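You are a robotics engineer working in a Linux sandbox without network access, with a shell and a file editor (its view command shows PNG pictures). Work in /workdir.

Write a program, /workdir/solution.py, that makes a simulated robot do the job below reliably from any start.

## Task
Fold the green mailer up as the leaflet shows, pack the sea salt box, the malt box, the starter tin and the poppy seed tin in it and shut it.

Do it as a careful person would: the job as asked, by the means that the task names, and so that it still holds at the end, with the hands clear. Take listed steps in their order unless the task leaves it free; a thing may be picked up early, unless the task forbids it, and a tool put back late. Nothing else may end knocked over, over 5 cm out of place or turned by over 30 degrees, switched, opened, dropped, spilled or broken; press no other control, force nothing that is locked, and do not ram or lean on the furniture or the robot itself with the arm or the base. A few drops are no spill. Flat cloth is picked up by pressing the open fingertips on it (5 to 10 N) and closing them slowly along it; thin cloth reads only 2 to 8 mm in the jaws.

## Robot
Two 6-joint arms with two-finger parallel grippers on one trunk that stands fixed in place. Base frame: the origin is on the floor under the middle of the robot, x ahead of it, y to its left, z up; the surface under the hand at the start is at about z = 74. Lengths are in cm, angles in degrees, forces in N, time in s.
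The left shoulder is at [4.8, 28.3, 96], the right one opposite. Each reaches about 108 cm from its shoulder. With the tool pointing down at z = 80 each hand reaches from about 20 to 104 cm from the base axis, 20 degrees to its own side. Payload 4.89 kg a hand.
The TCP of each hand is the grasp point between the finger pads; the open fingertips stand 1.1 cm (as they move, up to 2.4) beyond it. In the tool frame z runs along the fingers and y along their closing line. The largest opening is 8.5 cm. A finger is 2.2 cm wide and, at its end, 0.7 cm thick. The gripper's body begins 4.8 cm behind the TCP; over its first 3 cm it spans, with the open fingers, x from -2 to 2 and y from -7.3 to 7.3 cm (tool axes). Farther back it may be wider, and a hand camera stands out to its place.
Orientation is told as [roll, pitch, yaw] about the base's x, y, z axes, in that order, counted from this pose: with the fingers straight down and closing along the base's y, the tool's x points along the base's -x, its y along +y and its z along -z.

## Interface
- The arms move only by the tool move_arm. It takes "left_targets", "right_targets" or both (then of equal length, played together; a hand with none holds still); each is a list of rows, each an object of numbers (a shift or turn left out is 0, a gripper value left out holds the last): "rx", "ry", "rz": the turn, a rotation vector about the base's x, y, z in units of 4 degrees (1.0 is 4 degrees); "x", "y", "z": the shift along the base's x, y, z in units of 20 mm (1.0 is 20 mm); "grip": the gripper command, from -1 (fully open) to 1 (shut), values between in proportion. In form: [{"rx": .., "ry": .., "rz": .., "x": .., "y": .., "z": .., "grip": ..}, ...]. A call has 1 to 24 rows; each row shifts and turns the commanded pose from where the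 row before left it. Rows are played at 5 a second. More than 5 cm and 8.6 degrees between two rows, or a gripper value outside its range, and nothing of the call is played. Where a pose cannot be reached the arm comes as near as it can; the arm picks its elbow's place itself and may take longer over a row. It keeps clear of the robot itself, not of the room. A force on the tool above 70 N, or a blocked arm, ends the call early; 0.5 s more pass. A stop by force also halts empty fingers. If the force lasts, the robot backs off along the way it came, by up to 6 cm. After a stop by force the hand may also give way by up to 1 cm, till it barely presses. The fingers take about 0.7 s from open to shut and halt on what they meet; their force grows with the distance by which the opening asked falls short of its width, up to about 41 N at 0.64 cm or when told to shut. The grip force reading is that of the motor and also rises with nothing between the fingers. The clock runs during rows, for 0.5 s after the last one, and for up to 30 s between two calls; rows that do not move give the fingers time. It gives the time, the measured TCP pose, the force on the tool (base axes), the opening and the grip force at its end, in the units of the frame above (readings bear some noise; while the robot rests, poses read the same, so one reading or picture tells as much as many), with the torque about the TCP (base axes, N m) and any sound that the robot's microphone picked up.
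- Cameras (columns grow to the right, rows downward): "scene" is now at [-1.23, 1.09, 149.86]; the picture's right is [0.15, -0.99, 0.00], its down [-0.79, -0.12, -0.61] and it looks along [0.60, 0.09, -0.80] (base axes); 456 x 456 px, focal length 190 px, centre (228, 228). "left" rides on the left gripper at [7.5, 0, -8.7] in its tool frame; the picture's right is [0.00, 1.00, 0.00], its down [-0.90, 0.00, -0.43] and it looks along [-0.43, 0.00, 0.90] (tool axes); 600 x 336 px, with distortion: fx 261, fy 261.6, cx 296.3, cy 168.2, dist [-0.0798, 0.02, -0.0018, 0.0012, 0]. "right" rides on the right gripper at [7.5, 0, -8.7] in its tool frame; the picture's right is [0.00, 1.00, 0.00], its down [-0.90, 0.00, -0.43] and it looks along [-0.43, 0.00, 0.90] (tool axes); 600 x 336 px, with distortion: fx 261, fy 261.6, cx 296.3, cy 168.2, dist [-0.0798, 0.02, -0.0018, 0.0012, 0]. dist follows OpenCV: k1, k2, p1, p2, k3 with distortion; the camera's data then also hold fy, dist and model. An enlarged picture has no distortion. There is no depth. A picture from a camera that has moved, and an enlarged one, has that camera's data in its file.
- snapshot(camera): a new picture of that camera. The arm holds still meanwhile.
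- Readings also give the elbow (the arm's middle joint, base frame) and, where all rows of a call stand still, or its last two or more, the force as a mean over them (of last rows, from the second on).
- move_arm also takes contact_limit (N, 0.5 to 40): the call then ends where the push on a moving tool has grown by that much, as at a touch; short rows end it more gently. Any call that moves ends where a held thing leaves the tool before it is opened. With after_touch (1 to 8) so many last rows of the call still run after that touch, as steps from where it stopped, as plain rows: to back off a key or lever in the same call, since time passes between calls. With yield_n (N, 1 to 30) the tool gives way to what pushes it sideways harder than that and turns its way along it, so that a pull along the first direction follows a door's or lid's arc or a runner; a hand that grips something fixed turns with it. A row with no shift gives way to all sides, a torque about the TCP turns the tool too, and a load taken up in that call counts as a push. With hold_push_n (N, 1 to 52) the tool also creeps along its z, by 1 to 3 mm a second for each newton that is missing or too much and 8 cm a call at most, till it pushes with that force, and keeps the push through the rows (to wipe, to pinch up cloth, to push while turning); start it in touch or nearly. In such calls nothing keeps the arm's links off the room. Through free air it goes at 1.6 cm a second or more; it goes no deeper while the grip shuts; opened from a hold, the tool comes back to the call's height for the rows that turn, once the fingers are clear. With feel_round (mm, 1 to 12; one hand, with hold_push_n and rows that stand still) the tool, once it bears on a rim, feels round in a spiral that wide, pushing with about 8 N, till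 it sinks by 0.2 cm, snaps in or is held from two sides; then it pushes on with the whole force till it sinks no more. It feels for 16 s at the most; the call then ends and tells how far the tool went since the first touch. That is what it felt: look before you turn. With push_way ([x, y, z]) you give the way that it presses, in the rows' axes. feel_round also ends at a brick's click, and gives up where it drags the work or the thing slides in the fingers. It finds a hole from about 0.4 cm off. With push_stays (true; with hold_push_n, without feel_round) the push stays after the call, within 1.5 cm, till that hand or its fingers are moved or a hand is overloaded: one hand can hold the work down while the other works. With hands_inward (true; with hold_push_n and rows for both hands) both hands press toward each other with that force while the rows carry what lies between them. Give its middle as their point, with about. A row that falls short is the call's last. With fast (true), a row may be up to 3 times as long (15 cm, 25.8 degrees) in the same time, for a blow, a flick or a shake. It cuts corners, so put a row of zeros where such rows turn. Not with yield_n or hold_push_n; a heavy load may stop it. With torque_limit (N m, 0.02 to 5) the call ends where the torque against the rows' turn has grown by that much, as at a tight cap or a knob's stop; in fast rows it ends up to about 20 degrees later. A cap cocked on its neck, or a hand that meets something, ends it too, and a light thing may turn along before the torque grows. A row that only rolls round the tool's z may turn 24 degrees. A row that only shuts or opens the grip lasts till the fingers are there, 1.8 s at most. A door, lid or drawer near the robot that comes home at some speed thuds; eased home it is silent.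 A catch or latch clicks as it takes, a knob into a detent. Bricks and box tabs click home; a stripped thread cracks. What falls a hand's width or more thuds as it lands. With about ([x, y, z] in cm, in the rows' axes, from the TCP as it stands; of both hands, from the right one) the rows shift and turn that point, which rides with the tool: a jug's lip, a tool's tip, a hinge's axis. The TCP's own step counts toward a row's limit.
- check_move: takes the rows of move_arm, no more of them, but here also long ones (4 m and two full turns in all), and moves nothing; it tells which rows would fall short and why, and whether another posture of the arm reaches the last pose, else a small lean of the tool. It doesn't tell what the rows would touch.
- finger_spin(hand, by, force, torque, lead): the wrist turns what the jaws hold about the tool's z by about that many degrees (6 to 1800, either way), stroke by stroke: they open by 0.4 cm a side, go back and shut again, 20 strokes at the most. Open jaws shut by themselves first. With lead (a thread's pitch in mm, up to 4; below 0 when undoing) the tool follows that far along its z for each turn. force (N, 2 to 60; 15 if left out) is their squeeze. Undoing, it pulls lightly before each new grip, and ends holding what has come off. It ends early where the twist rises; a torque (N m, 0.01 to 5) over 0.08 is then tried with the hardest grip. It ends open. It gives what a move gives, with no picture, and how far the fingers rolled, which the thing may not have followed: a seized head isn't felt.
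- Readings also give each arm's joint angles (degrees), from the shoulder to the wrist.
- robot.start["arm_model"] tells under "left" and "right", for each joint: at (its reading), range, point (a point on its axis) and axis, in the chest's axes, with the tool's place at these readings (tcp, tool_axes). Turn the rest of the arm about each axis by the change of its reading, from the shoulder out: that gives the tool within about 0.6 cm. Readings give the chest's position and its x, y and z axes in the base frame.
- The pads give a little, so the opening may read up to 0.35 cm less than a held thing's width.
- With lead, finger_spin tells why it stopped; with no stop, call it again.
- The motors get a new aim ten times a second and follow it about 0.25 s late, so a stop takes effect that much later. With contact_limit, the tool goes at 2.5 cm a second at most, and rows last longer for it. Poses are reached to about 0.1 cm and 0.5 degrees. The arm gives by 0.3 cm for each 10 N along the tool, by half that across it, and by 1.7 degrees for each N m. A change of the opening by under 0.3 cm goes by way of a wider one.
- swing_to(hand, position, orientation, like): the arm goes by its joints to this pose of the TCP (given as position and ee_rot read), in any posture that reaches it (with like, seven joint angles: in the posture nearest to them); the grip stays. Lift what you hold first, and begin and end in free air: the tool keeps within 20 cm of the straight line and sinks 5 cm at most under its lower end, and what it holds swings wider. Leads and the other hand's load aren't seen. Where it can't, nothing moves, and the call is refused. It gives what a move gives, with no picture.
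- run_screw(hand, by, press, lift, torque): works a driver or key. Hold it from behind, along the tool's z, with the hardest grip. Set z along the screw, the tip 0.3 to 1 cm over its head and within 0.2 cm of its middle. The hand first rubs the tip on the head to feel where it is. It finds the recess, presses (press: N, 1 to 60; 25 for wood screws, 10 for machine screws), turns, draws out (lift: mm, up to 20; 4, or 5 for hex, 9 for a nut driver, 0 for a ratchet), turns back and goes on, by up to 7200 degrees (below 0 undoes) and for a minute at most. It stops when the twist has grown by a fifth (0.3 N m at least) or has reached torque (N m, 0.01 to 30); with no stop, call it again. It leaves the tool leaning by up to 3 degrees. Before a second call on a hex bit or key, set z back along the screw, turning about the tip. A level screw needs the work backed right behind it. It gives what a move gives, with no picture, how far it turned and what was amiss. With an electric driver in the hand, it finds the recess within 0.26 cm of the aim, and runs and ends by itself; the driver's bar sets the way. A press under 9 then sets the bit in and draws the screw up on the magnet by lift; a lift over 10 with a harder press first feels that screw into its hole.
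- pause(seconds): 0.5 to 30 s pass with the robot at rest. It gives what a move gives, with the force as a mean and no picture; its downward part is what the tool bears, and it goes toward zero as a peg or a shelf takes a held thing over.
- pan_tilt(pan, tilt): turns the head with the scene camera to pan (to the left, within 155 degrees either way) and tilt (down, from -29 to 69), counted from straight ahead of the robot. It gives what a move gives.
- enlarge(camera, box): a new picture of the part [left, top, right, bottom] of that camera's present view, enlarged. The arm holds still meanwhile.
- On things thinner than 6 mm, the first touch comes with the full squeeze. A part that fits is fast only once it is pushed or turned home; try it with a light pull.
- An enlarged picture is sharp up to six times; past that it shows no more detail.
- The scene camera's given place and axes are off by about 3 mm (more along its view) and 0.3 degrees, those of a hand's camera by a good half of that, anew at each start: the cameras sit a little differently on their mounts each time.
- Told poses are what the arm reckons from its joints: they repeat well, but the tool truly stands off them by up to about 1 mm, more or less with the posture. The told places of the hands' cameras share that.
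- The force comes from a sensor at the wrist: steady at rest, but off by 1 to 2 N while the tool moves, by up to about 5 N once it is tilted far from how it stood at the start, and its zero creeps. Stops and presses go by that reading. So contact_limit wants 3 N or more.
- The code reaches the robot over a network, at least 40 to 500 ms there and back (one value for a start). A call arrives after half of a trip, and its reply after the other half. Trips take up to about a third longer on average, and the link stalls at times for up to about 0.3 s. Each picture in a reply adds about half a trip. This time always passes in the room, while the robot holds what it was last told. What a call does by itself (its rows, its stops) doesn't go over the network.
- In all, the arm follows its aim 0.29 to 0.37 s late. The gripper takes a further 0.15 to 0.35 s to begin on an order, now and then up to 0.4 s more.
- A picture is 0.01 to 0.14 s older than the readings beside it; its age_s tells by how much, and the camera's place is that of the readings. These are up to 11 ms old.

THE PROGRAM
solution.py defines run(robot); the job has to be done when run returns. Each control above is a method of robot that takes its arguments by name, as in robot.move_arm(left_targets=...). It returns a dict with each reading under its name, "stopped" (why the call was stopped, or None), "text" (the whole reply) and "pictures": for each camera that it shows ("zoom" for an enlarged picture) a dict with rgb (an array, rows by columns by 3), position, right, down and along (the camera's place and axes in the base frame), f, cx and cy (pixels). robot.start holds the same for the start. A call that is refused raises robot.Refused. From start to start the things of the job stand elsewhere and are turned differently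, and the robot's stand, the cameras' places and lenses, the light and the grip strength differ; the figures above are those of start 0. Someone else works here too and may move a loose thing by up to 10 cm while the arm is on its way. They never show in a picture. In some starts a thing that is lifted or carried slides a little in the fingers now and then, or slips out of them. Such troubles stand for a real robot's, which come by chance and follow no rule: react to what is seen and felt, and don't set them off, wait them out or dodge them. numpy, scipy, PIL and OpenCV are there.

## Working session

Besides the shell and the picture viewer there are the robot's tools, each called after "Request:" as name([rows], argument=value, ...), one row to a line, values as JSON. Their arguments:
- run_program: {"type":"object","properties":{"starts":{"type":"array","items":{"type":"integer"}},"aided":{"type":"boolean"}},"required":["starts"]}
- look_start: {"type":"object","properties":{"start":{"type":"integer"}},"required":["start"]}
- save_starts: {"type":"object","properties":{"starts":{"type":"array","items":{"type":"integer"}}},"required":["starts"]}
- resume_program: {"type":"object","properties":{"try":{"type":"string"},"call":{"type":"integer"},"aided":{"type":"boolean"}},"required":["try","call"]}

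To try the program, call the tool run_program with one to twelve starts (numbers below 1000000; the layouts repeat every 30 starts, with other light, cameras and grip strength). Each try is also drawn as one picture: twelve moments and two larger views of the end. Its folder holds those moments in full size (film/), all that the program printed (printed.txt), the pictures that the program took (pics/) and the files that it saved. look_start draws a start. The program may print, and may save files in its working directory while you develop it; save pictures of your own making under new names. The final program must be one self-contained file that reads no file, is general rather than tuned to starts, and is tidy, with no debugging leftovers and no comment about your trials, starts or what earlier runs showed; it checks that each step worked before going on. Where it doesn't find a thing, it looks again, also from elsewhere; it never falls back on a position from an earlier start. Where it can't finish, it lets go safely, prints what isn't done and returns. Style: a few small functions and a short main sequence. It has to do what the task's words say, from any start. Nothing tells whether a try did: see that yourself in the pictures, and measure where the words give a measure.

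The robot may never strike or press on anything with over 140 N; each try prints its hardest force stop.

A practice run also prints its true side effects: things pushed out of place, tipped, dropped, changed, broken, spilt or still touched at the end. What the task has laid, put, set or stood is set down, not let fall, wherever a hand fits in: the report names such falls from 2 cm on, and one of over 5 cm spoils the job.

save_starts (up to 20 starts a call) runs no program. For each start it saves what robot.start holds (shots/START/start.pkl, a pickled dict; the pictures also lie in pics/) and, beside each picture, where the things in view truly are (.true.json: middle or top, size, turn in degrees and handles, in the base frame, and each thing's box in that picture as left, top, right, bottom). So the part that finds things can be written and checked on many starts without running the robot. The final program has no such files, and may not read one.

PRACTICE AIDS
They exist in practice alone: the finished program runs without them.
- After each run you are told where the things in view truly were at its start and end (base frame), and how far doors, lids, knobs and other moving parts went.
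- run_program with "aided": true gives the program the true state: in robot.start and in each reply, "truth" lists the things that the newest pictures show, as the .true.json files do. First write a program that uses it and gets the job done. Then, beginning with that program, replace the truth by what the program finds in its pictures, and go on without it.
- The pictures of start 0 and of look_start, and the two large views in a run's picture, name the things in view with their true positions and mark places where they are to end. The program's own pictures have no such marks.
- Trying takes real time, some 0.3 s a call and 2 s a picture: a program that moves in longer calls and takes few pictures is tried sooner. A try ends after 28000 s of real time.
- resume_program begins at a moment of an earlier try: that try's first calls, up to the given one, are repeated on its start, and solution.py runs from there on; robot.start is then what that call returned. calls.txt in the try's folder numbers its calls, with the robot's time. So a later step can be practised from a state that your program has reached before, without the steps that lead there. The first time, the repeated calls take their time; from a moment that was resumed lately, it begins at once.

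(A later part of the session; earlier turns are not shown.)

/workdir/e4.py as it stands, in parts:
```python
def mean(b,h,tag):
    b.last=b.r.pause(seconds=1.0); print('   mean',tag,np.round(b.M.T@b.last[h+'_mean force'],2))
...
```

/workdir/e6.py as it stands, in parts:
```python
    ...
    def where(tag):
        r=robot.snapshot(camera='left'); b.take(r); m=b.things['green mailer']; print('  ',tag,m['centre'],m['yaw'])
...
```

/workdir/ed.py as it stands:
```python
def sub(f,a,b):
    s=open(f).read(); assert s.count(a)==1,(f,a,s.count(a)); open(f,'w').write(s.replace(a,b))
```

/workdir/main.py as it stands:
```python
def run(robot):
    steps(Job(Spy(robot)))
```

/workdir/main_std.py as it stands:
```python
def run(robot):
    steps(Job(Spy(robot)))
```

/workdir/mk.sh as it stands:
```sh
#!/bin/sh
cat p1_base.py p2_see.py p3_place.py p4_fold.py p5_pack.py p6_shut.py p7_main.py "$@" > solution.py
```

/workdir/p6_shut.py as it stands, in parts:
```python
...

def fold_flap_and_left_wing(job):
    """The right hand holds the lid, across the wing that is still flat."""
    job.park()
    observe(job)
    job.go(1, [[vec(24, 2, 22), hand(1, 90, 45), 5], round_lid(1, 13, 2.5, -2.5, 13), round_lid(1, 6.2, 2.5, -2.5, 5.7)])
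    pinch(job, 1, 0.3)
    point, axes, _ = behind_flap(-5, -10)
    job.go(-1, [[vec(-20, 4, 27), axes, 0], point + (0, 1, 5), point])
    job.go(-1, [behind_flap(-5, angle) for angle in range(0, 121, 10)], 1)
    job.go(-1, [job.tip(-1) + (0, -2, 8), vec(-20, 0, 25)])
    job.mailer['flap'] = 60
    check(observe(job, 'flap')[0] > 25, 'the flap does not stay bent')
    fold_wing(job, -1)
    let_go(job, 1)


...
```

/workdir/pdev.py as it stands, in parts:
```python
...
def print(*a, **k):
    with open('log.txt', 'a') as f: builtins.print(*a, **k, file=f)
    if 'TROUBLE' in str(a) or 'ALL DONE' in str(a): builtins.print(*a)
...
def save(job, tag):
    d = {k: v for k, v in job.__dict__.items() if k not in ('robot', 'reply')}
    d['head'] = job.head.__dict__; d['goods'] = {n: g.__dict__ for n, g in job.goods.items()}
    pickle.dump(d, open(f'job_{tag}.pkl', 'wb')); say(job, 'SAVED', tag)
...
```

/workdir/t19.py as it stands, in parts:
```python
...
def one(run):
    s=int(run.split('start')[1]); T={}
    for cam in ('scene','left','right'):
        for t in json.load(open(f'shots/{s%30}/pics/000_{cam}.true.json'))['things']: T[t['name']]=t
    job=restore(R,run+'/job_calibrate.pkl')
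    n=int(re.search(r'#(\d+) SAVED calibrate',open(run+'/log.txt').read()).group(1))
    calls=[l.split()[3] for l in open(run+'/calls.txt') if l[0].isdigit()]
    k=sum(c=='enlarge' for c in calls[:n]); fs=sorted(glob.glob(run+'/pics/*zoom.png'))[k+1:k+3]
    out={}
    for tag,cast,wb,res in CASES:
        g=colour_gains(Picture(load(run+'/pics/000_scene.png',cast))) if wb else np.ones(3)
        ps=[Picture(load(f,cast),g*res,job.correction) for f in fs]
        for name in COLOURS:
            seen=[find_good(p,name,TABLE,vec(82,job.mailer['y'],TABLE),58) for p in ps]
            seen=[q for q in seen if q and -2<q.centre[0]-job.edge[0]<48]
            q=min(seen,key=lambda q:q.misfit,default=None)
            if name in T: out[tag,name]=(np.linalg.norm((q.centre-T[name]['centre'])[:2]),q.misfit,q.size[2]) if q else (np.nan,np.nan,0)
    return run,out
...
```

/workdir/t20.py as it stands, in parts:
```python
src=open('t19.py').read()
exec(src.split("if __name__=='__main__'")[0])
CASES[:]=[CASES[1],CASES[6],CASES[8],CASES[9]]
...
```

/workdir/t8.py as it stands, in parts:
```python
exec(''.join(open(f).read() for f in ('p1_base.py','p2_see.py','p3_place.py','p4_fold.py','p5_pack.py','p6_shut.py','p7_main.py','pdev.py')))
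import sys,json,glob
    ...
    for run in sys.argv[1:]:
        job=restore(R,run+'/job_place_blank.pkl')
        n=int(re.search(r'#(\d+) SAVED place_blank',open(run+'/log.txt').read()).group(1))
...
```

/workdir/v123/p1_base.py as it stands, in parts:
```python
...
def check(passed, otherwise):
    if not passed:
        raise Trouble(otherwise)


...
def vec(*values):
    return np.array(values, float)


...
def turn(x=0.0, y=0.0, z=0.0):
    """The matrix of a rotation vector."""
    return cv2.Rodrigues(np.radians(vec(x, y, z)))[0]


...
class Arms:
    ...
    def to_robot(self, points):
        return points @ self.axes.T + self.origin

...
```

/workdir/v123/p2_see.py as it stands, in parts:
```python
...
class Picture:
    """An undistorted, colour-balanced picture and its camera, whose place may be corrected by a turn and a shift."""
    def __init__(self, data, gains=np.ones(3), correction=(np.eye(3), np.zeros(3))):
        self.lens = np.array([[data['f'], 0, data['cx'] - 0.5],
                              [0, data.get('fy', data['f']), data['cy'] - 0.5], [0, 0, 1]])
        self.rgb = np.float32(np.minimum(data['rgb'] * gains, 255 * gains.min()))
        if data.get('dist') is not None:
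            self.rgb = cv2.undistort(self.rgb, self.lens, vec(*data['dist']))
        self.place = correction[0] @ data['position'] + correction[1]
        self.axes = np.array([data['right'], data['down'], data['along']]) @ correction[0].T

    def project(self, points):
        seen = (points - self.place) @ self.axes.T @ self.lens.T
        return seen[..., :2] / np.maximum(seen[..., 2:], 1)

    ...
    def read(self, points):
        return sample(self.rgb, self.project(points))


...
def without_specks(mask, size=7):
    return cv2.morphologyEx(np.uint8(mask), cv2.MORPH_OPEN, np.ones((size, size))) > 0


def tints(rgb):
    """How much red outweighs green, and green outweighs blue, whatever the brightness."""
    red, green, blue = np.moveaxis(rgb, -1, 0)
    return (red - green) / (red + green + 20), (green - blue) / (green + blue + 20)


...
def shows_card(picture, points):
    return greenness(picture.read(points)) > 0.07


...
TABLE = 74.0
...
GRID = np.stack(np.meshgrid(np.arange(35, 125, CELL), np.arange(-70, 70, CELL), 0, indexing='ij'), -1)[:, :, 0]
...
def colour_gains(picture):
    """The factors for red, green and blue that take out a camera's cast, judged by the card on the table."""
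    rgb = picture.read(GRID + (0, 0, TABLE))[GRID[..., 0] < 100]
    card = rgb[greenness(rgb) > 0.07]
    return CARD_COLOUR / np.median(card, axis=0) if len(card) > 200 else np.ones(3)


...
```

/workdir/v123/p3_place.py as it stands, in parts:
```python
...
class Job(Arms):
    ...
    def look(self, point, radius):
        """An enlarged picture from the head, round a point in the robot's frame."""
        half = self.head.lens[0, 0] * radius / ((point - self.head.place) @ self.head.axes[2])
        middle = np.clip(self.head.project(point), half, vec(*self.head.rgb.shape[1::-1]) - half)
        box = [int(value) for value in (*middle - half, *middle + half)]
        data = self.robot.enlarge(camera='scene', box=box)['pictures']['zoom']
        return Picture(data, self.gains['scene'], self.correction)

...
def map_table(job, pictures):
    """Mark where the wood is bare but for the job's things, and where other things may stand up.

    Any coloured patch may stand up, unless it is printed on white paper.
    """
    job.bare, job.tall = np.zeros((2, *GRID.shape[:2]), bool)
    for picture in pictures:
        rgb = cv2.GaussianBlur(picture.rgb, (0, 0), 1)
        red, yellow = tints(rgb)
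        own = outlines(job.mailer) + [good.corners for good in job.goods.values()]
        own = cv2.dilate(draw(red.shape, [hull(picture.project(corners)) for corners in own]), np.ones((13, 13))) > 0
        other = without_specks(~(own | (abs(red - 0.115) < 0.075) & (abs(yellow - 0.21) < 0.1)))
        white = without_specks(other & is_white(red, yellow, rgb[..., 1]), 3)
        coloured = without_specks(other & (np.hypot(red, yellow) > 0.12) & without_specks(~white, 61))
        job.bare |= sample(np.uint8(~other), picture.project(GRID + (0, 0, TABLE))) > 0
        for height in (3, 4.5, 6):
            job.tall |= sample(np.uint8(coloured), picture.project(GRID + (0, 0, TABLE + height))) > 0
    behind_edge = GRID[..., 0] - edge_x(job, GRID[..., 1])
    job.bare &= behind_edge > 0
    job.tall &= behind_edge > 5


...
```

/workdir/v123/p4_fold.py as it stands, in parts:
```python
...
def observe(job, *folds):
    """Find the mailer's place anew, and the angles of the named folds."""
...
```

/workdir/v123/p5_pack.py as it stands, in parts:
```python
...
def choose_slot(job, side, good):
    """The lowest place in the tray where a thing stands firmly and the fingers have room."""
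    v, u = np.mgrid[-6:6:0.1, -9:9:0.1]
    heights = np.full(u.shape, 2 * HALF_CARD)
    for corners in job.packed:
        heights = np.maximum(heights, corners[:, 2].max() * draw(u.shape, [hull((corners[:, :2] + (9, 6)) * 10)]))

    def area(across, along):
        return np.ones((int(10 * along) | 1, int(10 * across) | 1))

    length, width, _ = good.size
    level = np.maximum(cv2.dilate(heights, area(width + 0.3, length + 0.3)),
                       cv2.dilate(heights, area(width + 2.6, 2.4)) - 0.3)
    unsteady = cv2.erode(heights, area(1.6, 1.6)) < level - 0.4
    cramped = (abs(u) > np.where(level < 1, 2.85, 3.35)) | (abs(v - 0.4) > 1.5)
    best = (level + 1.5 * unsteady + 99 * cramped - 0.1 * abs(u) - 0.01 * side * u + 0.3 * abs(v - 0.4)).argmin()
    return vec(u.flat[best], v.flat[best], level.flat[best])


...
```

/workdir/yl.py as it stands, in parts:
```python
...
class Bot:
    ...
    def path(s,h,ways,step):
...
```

```bash
cd /workdir && ls runs/129_start765 runs/129_start765/pics | head -100 && cat runs/129_start765/log.txt | cut -c1-200
```

```text
runs/129_start765:
calls.txt
film
film.png
job_calibrate.pkl
job_fold_back_wall.pkl
job_fold_front_wall.pkl
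job_fold_side_walls.pkl
job_hand-1.pkl
job_hand1.pkl
job_place_blank.pkl
log.txt
pics
printed.txt
solution.py

runs/129_start765/pics:
000_left.json
000_left.png
000_right.json
000_right.png
000_scene.json
000_scene.png
001_scene.json
001_scene.png
003_zoom.json
003_zoom.png
007_right.json
007_right.png
011_right.json
011_right.png
014_zoom.json
014_zoom.png
016_zoom.json
016_zoom.png
017_zoom.json
017_zoom.png
018_zoom.json
018_zoom.png
021_zoom.json
021_zoom.png
033_zoom.json
033_zoom.png
034_zoom.json
034_zoom.png
036_zoom.json
036_zoom.png
039_zoom.json
039_zoom.png
051_zoom.json
051_zoom.png
052_zoom.json
052_zoom.png
053_zoom.json
053_zoom.png
062_zoom.json
062_zoom.png
071_zoom.json
071_zoom.png
094_zoom.json
094_zoom.png
109_zoom.json
109_zoom.png
110_zoom.json
110_zoom.png
116_zoom.json
116_zoom.png
122_zoom.json
122_zoom.png
130_zoom.json
130_zoom.png
136_zoom.json
136_zoom.png
142_zoom.json
142_zoom.png
143_zoom.json
143_zoom.png
154_zoom.json
154_zoom.png
172_zoom.json
172_zoom.png
173_zoom.json
173_zoom.png
183_zoom.json
183_zoom.png
198_zoom.json
198_zoom.png
200_zoom.json
200_zoom.png
201_zoom.json
201_zoom.png
202_zoom.json
202_zoom.png
206_zoom.json
206_zoom.png
207_zoom.json
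207_zoom.png
208_zoom.json
208_zoom.png
211_zoom.json
23s #11 calibrate edge [59.90 0.12] corr [-0.18 0.02 0.00]
23s #11 SAVED calibrate
26s #15 choose_goal [66.9 -6.0 -89.9] from [74.9 -10.7 -110.8] err [-0.08 -0.01] 0.2 | malt[73 -38]m0.11 e[-0.0 0.1] popp[102 -38]m0.18 e[0.7 -0.2] sea [86 19]m0.07 e[0.1 0.1] star[70 28]m0.15 e[0.3 0
50s #24 slide_blank [-14 -6 8 22] from [74.9 -10.7 -110.8] to [70.6 -10.9 -89.9] l[-11.2 -3.6 0.2] F[-0 1 -0] w0.0 r[15.3 26.8 0.2] F[-0 -0 -0] w0.0 None
77s #37 slide_blank [-14 6 14 6] from [71.2 -10.7 -91.2] to [66.9 -6.6 -89.9] l[-15.1 7.6 0.2] F[-0 1 -0] w0.0 r[16.1 7.6 0.2] F[-0 -0 -0] w0.0 None
81s #41 place_blank [67.0 -7.2 -90.2] err [-0.03 -0.08] -0.2 | 
81s #41 SAVED place_blank
99s #48 observe [67.0 -7.0 -89.2] e[-0.1 0.0]-0
   stop: stopped in row 2 (left hand): the held thing left the tool
115s #55 observe [67.0 -7.0 -88.8] e[-0.0 -0.0]0 back=46/46
   stop: stopped in row 2 (left hand): the held thing left the tool
158s #73 observe [66.9 -7.0 -89.1] e[-0.1 -0.0]-0 back=95/94
158s #73 SAVED fold_back_wall
183s #81 pinch w0.32 g20
189s #85 observe [71.9 -7.2 -89.3] e[-0.0 -0.0]-0 front=87/90
189s #86 observe [71.9 -7.2 -89.2] e[-0.0 0.0]-0
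189s #86 SAVED fold_front_wall
202s #91 observe [71.9 -7.2 -89.3] e[-0.0 0.0]-0 back=79/80 LBE=96/83
214s #96 observe [71.9 -7.1 -89.2] e[-0.1 -0.0]-0 back=79/80 LFE=80/88
223s #99 pinch w0.29 g20
229s #103 observe [71.9 -7.2 -89.4] e[0.0 -0.1]-0
229s #103 SAVED hand-1
243s #108 observe [72.0 -7.2 -89.2] e[-0.0 -0.0]-0 back=80/80 RBE=83/83
255s #113 observe [72.0 -7.2 -89.3] e[-0.0 -0.0]-0 back=81/82 RFE=80/87
255s #114 observe [72.0 -7.2 -89.4] e[-0.0 -0.0]-0 back=81/82
277s #123 observe [72.0 -7.2 -89.5] e[0.0 0.0]-0 back=89/91 RO=95/89
301s #132 press_tabs_home clicks 2
310s #135 pinch w0.32 g19
316s #139 observe [72.1 -7.2 -89.7] e[-0.0 0.1]0
316s #139 SAVED hand1
316s #140 observe [72.1 -7.2 -89.5] e[-0.0 0.1]0 back=87/87
340s #149 observe [72.1 -7.2 -89.4] e[-0.1 0.0]-0 back=91/91 LO=89/89
365s #158 press_tabs_home clicks 2
374s #162 observe [72.1 -7.2 -89.3] e[0.0 -0.0]-0 back=91/91 front=87/89 LO=88/90 RO=89/90
374s #162 SAVED fold_side_walls
377s #164 observe [72.1 -7.2 -89.3] e[0.0 -0.0]-0
377s #166 pick_up None w0.00 sea [86 19]m0.07 e[0.2 0.1]
386s #169 observe [72.1 -7.2 -89.3] e[0.0 -0.0]-0
386s #171 pick_up None w0.00 sea [86 19]m0.07 e[0.1 0.1]
394s #174 observe [72.1 -7.2 -89.3] e[0.0 -0.0]-0
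394s #176 pick_up None w0.00 sea [86 19]m0.07 e[0.2 0.1]
403s #179 observe [72.1 -7.2 -89.3] e[0.0 -0.0]-0
403s #181 pick_up None w0.00 sea [86 19]m0.07 e[0.2 0.1]
411s #184 observe [72.1 -7.2 -89.3] e[0.0 -0.0]-0
411s #186 pick_up None w0.00 sea [86 19]m0.07 e[0.2 0.1]
420s #189 observe [72.1 -7.2 -89.3] e[0.0 -0.0]-0
420s #191 pick_up None w0.00 sea [86 19]m0.07 e[0.2 0.1]
428s #194 observe [72.1 -7.2 -89.3] e[0.0 -0.0]-0
428s #196 pick_up None w0.00 sea [86 19]m0.07 e[0.2 0.1]
437s #199 observe [72.1 -7.2 -89.3] e[0.0 -0.0]-0
437s #201 pick_up None w0.00 sea [86 19]m0.07 e[0.1 0.1]
443s #202 TROUBLE pack_goods the sea salt box could not be packed l[-27.0 -7.9 14.0] F[-0 2 1] w0.0 r[38.6 -18.5 20.0] F[-0 0 -0] w0.0
err [0.03 -0.03] -0.3 | BW=91 FW=89 LBE=90 LFE=90 LIW=95 LOW=90 LWT=84 RBE=90 RFE=90 RIW=95 ROW=90 RWT=84
450s #207 observe [72.1 -7.2 -89.3] e[0.0 -0.0]-0
450s #209 pick_up None w0.00 sea [86 19]m0.07 e[0.2 0.1]
458s #212 observe [72.1 -7.2 -89.3] e[0.0 -0.0]-0
458s #214 pick_up None w0.00 sea [86 19]m0.07 e[0.2 0.1]
467s #217 observe [72.1 -7.2 -89.3] e[0.0 -0.0]-0
467s #219 pick_up None w0.00 sea [86 19]m0.07 e[0.1 0.1]
476s #222 observe [72.1 -7.2 -89.3] e[0.0 -0.0]-0
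476s #224 pick_up None w0.00 sea [86 19]m0.07 e[0.1 0.1]
484s #227 observe [72.1 -7.2 -89.3] e[0.0 -0.0]-0
484s #229 pick_up None w0.00 sea [86 19]m0.07 e[0.2 0.1]
493s #232 observe [72.1 -7.2 -89.4] e[0.0 -0.0]-0
493s #234 pick_up None w0.00 sea [86 19]m0.07 e[0.1 0.1]
501s #237 observe [72.1 -7.2 -89.3] e[0.0 -0.0]-0
501s #239 pick_up None w0.00 sea [86 19]m0.07 e[0.2 0.1]
510s #242 observe [72.1 -7.2 -89.3] e[0.0 -0.0]-0
510s #244 pick_up None w0.00 sea [86 19]m0.07 e[0.1 0.1]
516s #245 TROUBLE pack_goods the sea salt box could not be packed l[-27.0 -8.1 14.0] F[0 1 0] w0.0 r[38.6 -18.5 20.0] F[-0 -0 -0] w0.0
err [0.03 -0.04] -0.3 | BW=91 FW=89 LBE=90 LFE=90 LIW=95 LOW=90 LWT=84 RBE=90 RFE=90 RIW=95 ROW=90 RWT=84
523s #250 observe [72.1 -7.2 -89.3] e[0.0 -0.0]-0
523s #252 pick_up None w0.00 sea [86 19]m0.07 e[0.1 0.1]
532s #255 observe [72.1 -7.2 -89.3] e[0.0 -0.0]-0
532s #257 pick_up None w0.00 sea [86 19]m0.07 e[0.2 0.1]
540s #260 observe [72.1 -7.2 -89.3] e[0.0 -0.0]-0
540s #262 pick_up None w0.00 sea [86 19]m0.07 e[0.2 0.1]
549s #265 observe [72.1 -7.2 -89.3] e[0.0 -0.0]-0
549s #267 pick_up None w0.00 sea [86 19]m0.07 e[0.1 0.1]
557s #270 observe [72.1 -7.2 -89.3] e[0.0 -0.0]-0
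557s #272 pick_up None w0.00 sea [86 19]m0.07 e[0.2 0.1]
566s #275 observe [72.1 -7.2 -89.3] e[0.0 -0.0]-0
566s #277 pick_up None w0.00 sea [86 19]m0.07 e[0.1 0.1]
574s #280 observe [72.1 -7.2 -89.3] e[0.0 -0.0]-0
574s #282 pick_up None w0.00 sea [86 19]m0.07 e[0.1 0.1]
583s #285 observe [72.1 -7.2 -89.3] e[0.0 -0.0]-0
583s #287 pick_up None w0.00 sea [86 19]m0.07 e[0.2 0.1]
589s #288 TROUBLE pack_goods the sea salt box could not be packed l[-27.0 -8.0 14.0] F[-0 1 -0] w0.0 r[38.6 -18.5 20.0] F[-0 -0 0] w0.0
err [0.03 -0.03] -0.3 | BW=91 FW=89 LBE=90 LFE=90 LIW=95 LOW=90 LWT=84 RBE=90 RFE=90 RIW=95 ROW=90 RWT=84
```

```bash
cd /workdir && cat > tmap.py <<'EOF'
import sys, glob, json, pickle, os
import numpy as np, cv2
from PIL import Image
src = ''.join(open(f).read() for f in ('p1_base.py','p2_see.py','p3_place.py','p4_fold.py','p5_pack.py'))
exec(src)
def load(path):
    d = json.load(open(path.replace('.png', '.json')))
    d = {k: (np.array(v) if isinstance(v, list) else v) for k, v in d.items()}
    d['rgb'] = np.array(Image.open(path).convert('RGB'))
    return d
def obj(c, d): o = c.__new__(c); o.__dict__.update(d); return o
def job_of(path):
    job = obj(Job, pickle.load(open(path, 'rb')))
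    job.head = obj(Picture, job.head); job.goods = {n: obj(Good, g) for n, g in job.goods.items()}
    return job
def survey_pics(run, job):
    """the last survey pair before place_blank was saved"""
    n = [int(l.split('#')[1].split()[0]) for l in open(run + '/log.txt') if 'SAVED place_blank' in l][0]
    calls = open(run + '/calls.txt').read().split('\n')
    zs = sorted(glob.glob(run + '/pics/*_zoom.png'))
    k = sum('enlarge' in c for c in calls if c.strip() and c.split()[0].rstrip('.:').isdigit() and int(c.split()[0].rstrip('.:')) <= n)
    return [Picture(load(p), job.gains['scene'], job.correction) for p in zs[k-2:k]]
if __name__ == '__main__':
    tiles = []
    for run in sys.argv[1:]:
        job = job_of(run + '/job_place_blank.pkl')
        pics = survey_pics(run, job)
        map_table(job, pics)
        top = np.maximum(*[p.read(GRID + (0, 0, TABLE)) for p in pics])
        top = np.uint8(top)
        over = top.copy(); over[job.tall] = (255, 0, 255); over[~job.bare & ~job.tall] //= 3
        tiles.append(np.hstack([top, over])[::-1, ::-1])
        print(run, job.gains['scene'].round(2), job.tall.sum(), job.bare.sum())
    Image.fromarray(cv2.resize(np.vstack(tiles), None, fx=2, fy=2, interpolation=cv2.INTER_NEAREST)).save('m.png')
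EOF
head -5 runs/129_start765/calls.txt; python3 tmap.py runs/129_start765 runs/129_start779 runs/129_start723
```

```text
1 0.3 s snapshot
2 3.0 s move_arm
3 3.3 s enlarge
4 9.5 s move_arm
5 10.8 s move_arm
runs/129_start765 [0.69 0.72 0.72] 3341 22328
runs/129_start779 [1.   1.   0.98] 527 23677
runs/129_start723 [1.14 1.16 1.1 ] 981 21388
```

View /workdir/m.png

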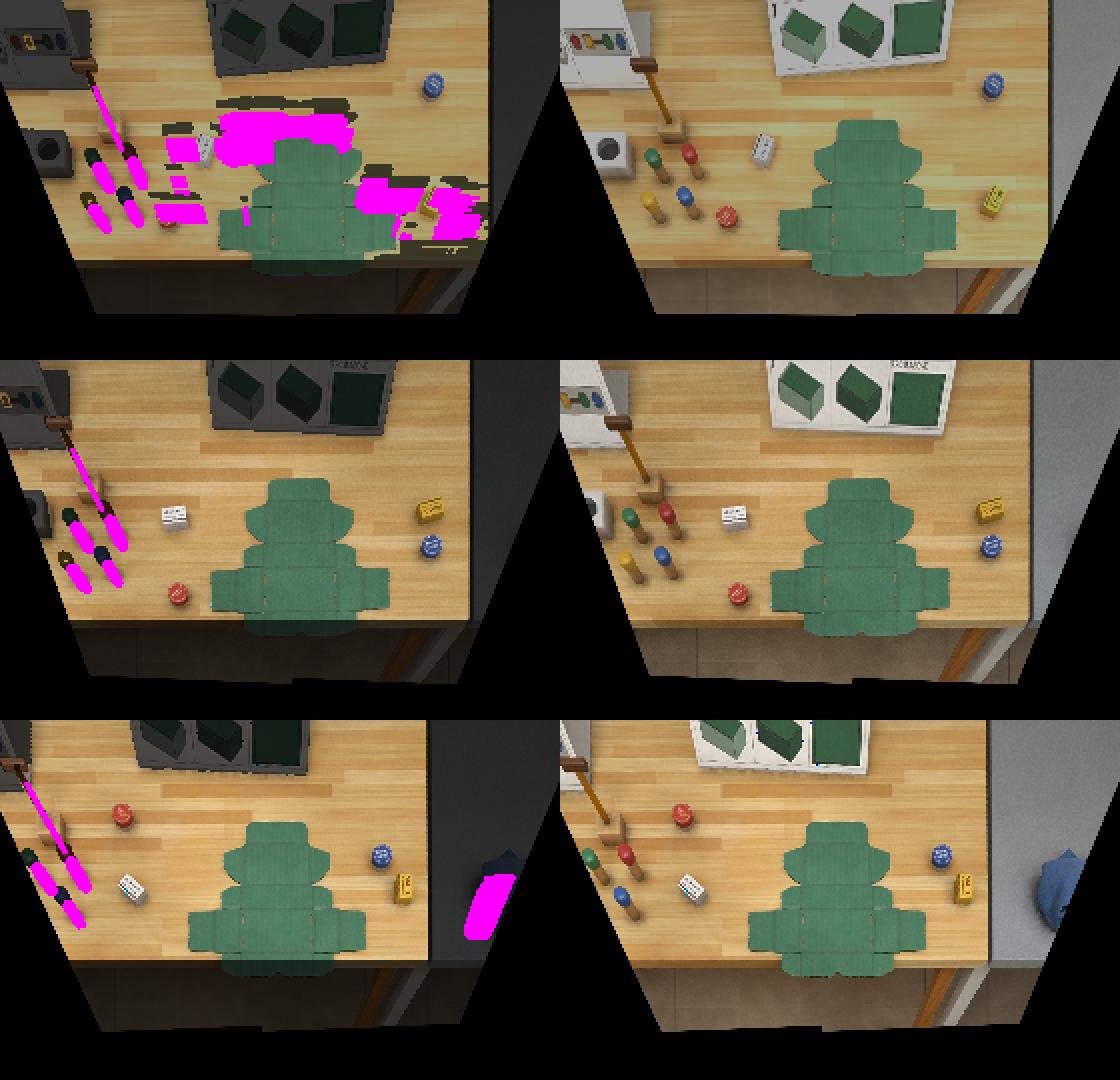

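```bash
cd /workdir && cat > tgain.py <<'EOF'
from tmap import *
res = {}
for f in glob.glob('runs/*/pics/000_scene.png') + glob.glob('shots/*/pics/000_scene.png'):
    s = f.split('/')[1].split('start')[-1]
    if s in res: continue
    try: res[s] = [colour_gains(Picture(load(f.replace('scene', c)))) for c in ('scene', 'left', 'right')], f
    except Exception as e: pass
print(len(res))
for c in range(3):
    o = sorted(res, key=lambda s: res[s][0][c].min())
    print(c, [(s, res[s][0][c].min().round(2)) for s in o[:10]], [(s, res[s][0][c].min().round(2)) for s in o[-5:]])
o = sorted(res, key=lambda s: res[s][0][0].min())
print([res[s][1] for s in o[:10]])
EOF
python3 tgain.py
```

```text
160
0 [('765', np.float64(0.69)), ('1002', np.float64(0.78)), ('569', np.float64(0.78)), ('737', np.float64(0.79)), ('1026', np.float64(0.79)), ('1045', np.float64(0.79)), ('1025', np.float64(0.8)), ('530', np.float64(0.8)), ('22', np.float64(0.81)), ('583', np.float64(0.81))] [('21', np.float64(1.19)), ('1038', np.float64(1.19)), ('29', np.float64(1.19)), ('1042', np.float64(1.21)), ('632', np.float64(1.23))]
1 [('488', np.float64(0.73)), ('1052', np.float64(0.75)), ('1045', np.float64(0.76)), ('1032', np.float64(0.77)), ('576', np.float64(0.77)), ('772', np.float64(0.77)), ('438', np.float64(0.77)), ('569', np.float64(0.77)), ('765', np.float64(0.79)), ('1010', np.float64(0.8))] [('1002', np.float64(1.24)), ('1029', np.float64(1.25)), ('131', np.float64(1.28)), ('1003', np.float64(1.4)), ('1001', np.float64(1.59))]
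2 [('569', np.float64(0.69)), ('1018', np.float64(0.71)), ('1033', np.float64(0.71)), ('681', np.float64(0.73)), ('1031', np.float64(0.76)), ('438', np.float64(0.78)), ('13', np.float64(0.78)), ('1010', np.float64(0.78)), ('1032', np.float64(0.79)), ('3', np.float64(0.79))] [('1051', np.float64(1.18)), ('639', np.float64(1.2)), ('1002', np.float64(1.21)), ('481', np.float64(1.23)), ('709', np.float64(1.24))]
['runs/129_start765/pics/000_scene.png', 'shots/1002/pics/000_scene.png', 'runs/122_start569/pics/000_scene.png', 'runs/129_start737/pics/000_scene.png', 'shots/1026/pics/000_scene.png', 'shots/1045/pics/000_scene.png', 'shots/1025/pics/000_scene.png', 'runs/113_start530/pics/000_scene.png', 'runs/080_start22/pics/000_scene.png', 'runs/122_start583/pics/000_scene.png']
```

```bash
cd /workdir && cat > t2.py <<'EOF'
from tmap import *
for run in ('runs/129_start765', 'runs/129_start737'):
    job = job_of(run + '/job_place_blank.pkl')
    pics = survey_pics(run, job)
    for p in pics:
        rgb = cv2.GaussianBlur(p.rgb, (0, 0), 1)
        red, yellow = tints(rgb)
        top = 255 * job.gains['scene'].min()
        glare = (rgb[..., 0] > 0.98 * top) & (yellow > 0.08) & (yellow < 0.3)
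        print(run, top, glare.mean().round(2), np.percentile(red[glare], (0.1, 1, 10, 50, 90)).round(3), np.percentile(yellow[glare], (0.1, 1, 10, 50, 90, 99)).round(3))
        print(np.percentile(rgb[..., 0][(red < 0.04) & (red > -0.02) & (yellow > 0.1) & (yellow < 0.3)], (1, 5, 10, 50)) / top)
EOF
python3 t2.py
```

```text
runs/129_start765 174.94970884065646 0.24 [-0.     0.003  0.034  0.066  0.108] [0.126 0.143 0.162 0.187 0.227 0.253]
[0.45277798 0.72047358 0.98170904 0.99698364]
runs/129_start765 174.94970884065646 0.26 [-0.003 -0.001  0.014  0.052  0.095] [0.121 0.131 0.16  0.193 0.221 0.248]
[0.49577265 0.87347695 0.98480369 0.99702925]
runs/129_start737 201.6649323621228 0.03 [0.045 0.049 0.06  0.08  0.099] [0.139 0.142 0.15  0.169 0.205 0.214]
[0.3245132  0.36206986 0.38048471 0.58272625]
runs/129_start737 201.6649323621228 0.05 [0.043 0.046 0.055 0.075 0.087] [0.139 0.143 0.149 0.166 0.186 0.203]
[0.31088825 0.34476201 0.37242609 0.62563006]
```

```bash
cd /workdir && cat > t3.py <<'EOF'
from tmap import *
def pic_at(run, n, job):
    calls = [c.split() for c in open(run + '/calls.txt') if c.strip()]
    zs = sorted(glob.glob(run + '/pics/*_zoom.png'))
    k = sum(c[-1] == 'enlarge' for c in calls if int(c[0]) <= n)
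    return Picture(load(zs[k-1]), job.gains['scene'], job.correction)
def on_lid(tilt, u, inward, along):
    return vec(u, 5.95, 6.22) + turn(x=tilt) @ (0, -inward, along)
tiles = []
for run in sorted(glob.glob('runs/129_*')):
    if not os.path.exists(run + '/job_pack_goods.pkl'): continue
    job = job_of(run + '/job_pack_goods.pkl')
    L = open(run + '/log.txt').read().split('\n')
    i = [k for k, l in enumerate(L) if 'SAVED pack_goods' in l][0]
    obs = [l for l in L[i:] if ' observe ' in l]
    out = []
    for l in [obs[0]] + [l for l in obs if 'flap=' in l][:1]:
        p = pic_at(run, int(l.split('#')[1].split()[0]), job)
        pts = np.array([[on_lid(-5, u, 0, a) for u in np.arange(-6, 6.1, 0.5)] for a in (13.5, 14, 14.5, 15)])
        out.append(f"{shows_card(p, job.to_robot(pts)).mean():.2f} {l.split()[-1]}")
        im = np.uint8(p.rgb).copy()
        for q in p.project(job.to_robot(pts)).reshape(-1, 2): cv2.circle(im, tuple(np.int32(q)), 1, (255, 0, 0), -1)
        c = np.int32(p.project(job.to_robot(on_lid(0, 0, 0, 10))))
        im = cv2.copyMakeBorder(im, 200, 200, 200, 200, 0)
        tiles.append(im[c[1] + 80:c[1] + 280, c[0] + 40:c[0] + 360])
    print(run, out)
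tiles += [tiles[0] * 0] * (-len(tiles) % 4)
Image.fromarray(np.vstack([np.hstack(tiles[i:i + 4]) for i in range(0, len(tiles), 4)])).save('m.png')
EOF
python3 t3.py
```

```text
runs/129_start709 ['0.61 0.1]-0', '0.15 flap=46/56']
runs/129_start716 ['0.60 -0.0]-1', '0.20 flap=0/57']
runs/129_start723 ['0.75 -0.0]0', '0.18 flap=16/56']
runs/129_start730 ['0.63 -0.0]0', '0.00 flap=80/57']
runs/129_start737 ['0.50 -0.0]-0', '0.00 flap=-0/57']
runs/129_start744 ['0.58 -0.0]-0', '0.18 flap=0/57']
runs/129_start751 ['0.50 0.1]0', '0.00 flap=46/56']
runs/129_start758 ['0.75 -0.0]0', '0.00 flap=46/56']
runs/129_start772 ['0.60 -0.0]-0', '0.12 flap=8/57']
runs/129_start779 ['0.75 0.1]-0', '0.08 flap=-0/57']
runs/129_start786 ['0.50 0.0]0', '0.00 flap=-0/56']
```

View /workdir/m.png

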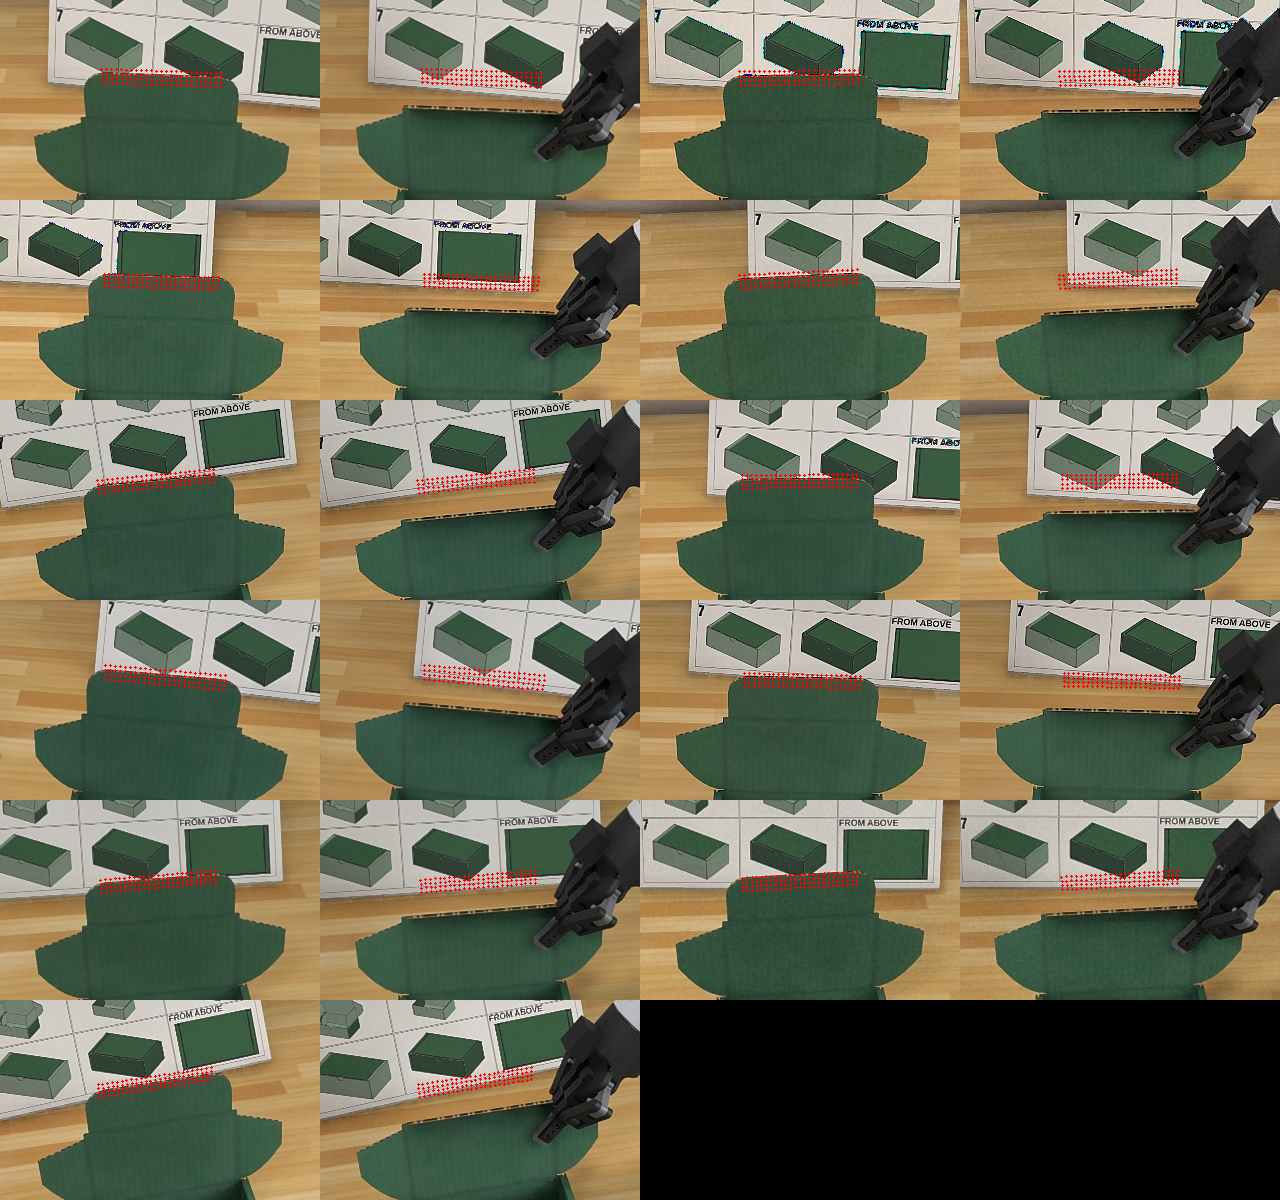

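```bash
cd /workdir && sed -i 's/for a in (13.5, 14, 14.5, 15)/for a in (11.8, 12.2, 12.6)/' t3.py && python3 t3.py && python3 - <<'EOF'
from ed import sub
sub('p6_shut.py', """    job.mailer['flap'] = 60
    check(observe(job, 'flap')[0] > 25, 'the flap does not stay bent')
""", """    check(not flap_stands_up(job), 'the flap does not stay bent')
    job.mailer['flap'] = 60
""")
sub('p6_shut.py', '''def fold_flap_and_left_wing(job):
''', '''def flap_stands_up(job):
    """Whether card is seen all along the strip just above the lid."""
    strip = np.array([[on_lid(-5, u, 0, along) for u in range(-6, 7)] for along in (11.8, 12.2, 12.6)])
    return shows_card(job.look(job.to_robot(vec(0, 5, 12)), 20), job.to_robot(strip)).mean() > 0.85


def fold_flap_and_left_wing(job):
''')
sub('p2_see.py', """        self.rgb = np.float32(np.minimum(data['rgb'] * gains, 255 * gains.min()))
""", """        self.brightest = 255 * gains.min()
        self.rgb = np.float32(np.minimum(data['rgb'] * gains, self.brightest))
""")
sub('p3_place.py', """        other = without_specks(~(own | (abs(red - 0.115) < 0.075) & (abs(yellow - 0.21) < 0.1)))
""", """        glaring = rgb[..., 0] > 0.97 * picture.brightest
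        other = without_specks(~(own | ((red > 0.04) | glaring) & (red < 0.19) & (abs(yellow - 0.21) < 0.1)))
""")
sub('p5_pack.py', """np.where(level < 1, 2.85, 3.35)) | (abs(v - 0.4) > 1.5)
    best = (level + 1.5 * unsteady + 99 * cramped - 0.1 * abs(u) - 0.01 * side * u + 0.3 * abs(v - 0.4)).argmin()
""", """np.where(level < 1, 2.85, 3.95)) | (abs(v - 0.4) > 1.5)
    awkward = 0.1 * abs(abs(u) - 3.35) - 0.01 * side * u + 0.3 * abs(v - 0.4)
    best = (level + 1.5 * unsteady + 99 * cramped + awkward).argmin()
""")
EOF
python3 tmap.py runs/129_start765 runs/129_start779 runs/129_start737; grep -n "choose_slot\|find_in_tray" runs/129_start779/log.txt | cut -c1-160
```

```text
runs/129_start709 ['1.00 0.1]-0', '0.00 flap=46/56']
runs/129_start716 ['1.00 -0.0]-1', '0.00 flap=0/57']
runs/129_start723 ['1.00 -0.0]0', '0.00 flap=16/56']
runs/129_start730 ['1.00 -0.0]0', '0.00 flap=80/57']
runs/129_start737 ['1.00 -0.0]-0', '0.00 flap=-0/57']
runs/129_start744 ['1.00 -0.0]-0', '0.00 flap=0/57']
runs/129_start751 ['1.00 0.1]0', '0.00 flap=46/56']
runs/129_start758 ['1.00 -0.0]0', '0.00 flap=46/56']
runs/129_start772 ['1.00 -0.0]-0', '0.00 flap=8/57']
runs/129_start779 ['1.00 0.1]-0', '0.00 flap=-0/57']
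runs/129_start786 ['1.00 0.0]0', '0.00 flap=-0/56']
runs/129_start765 [0.69 0.72 0.72] 513 24323
runs/129_start779 [1.   1.   0.98] 527 23677
runs/129_start737 [0.87 0.84 0.79] 518 23888
42:450s #194 choose_slot [-2.8 0.4 0.3]
44:470s #203 find_in_tray [-2.5 0.8 1.2] m0.22 e[0.4 -0.3 0.0]
49:506s #223 choose_slot [2.8 0.4 0.3]
51:526s #232 find_in_tray [2.8 0.4 1.2] m0.12 e[0.1 0.0 0.0]
56:558s #251 choose_slot [-3.3 0.4 2.2]
58:577s #260 find_in_tray [-2.9 0.5 3.2] m0.07 e[0.1 -0.3 0.1]
63:609s #279 choose_slot [-3.3 0.4 4.1]
65:628s #288 find_in_tray [-3.5 0.4 4.7] m0.29 e[0.3 0.4 -0.3]
```

```bash
cd /workdir && cat > t4.py <<'EOF'
from tmap import *
job = job_of('runs/129_start779/job_pack_goods.pkl')
P = list(job.packed)
class G: size = vec(4.9, 4.9, 1.9)
class B: size = vec(5.8, 3.8, 1.9)
for n, g in ((0, B), (1, B), (2, G), (3, G)):
    job.packed = P[:n]
    print(n, [choose_slot(job, s, g).round(2) for s in (-1, 1)])
for du in (-0.6, -0.3, 0, 0.3, 0.6, 0.9):
    job.packed = P[:2] + [P[2] + (du, 0, 0)]
    print(du, [choose_slot(job, s, G).round(2) for s in (-1, 1)])
EOF
python3 t4.py; grep -h "find_in_tray" runs/129_*/log.txt runs/122_*/log.txt | awk '{print $4,$5,$6}' | tr -d '[]' | awk '$3>2.5{print ($1<0?-$1:$1)}' | sort -n | tr '\n' ' '
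```

```text
0 [array([-2.8,  0.4,  0.3]), array([2.8, 0.4, 0.3])]
1 [array([2.8, 0.4, 0.3]), array([2.8, 0.4, 0.3])]
2 [array([-3.4,  0.4,  2.2]), array([3.4, 0.4, 2.2])]
3 [array([3.4, 0.4, 2.2]), array([3.4, 0.4, 2.2])]
-0.6 [array([3.3, 0.4, 2.2]), array([3.4, 0.4, 2.2])]
-0.3 [array([3.3, 0.4, 2.2]), array([3.4, 0.4, 2.2])]
0 [array([3.4, 0.4, 2.2]), array([3.4, 0.4, 2.2])]
0.3 [array([3.7, 0.4, 2.2]), array([3.7, 0.4, 2.2])]
0.6 [array([-3.4,  0.4,  4.1]), array([-3.3,  0.4,  4.1])]
0.9 [array([-3.4,  0.4,  4.1]), array([-3.3,  0.4,  4.1])]
2.9 3 3.1 3.1 3.1 3.1 3.2 3.2 3.2 3.2 3.2 3.2 3.3 3.3 3.3 3.3 3.3 3.3 3.3 3.3 3.3 3.3 3.3 3.3 3.3 3.4 3.4 3.4 3.4 3.4 3.4 3.4 3.4 3.4 3.4 3.4 3.4 3.4 3.4 3.4 3.5 3.5 3.5 3.5 3.6 3.6 
```

```bash
cd /workdir && cp main_std.py main.py && ./mk.sh pdev.py main.py && python3 -c "import ast;ast.parse(open('solution.py').read())"
```

```text
(no output)
```

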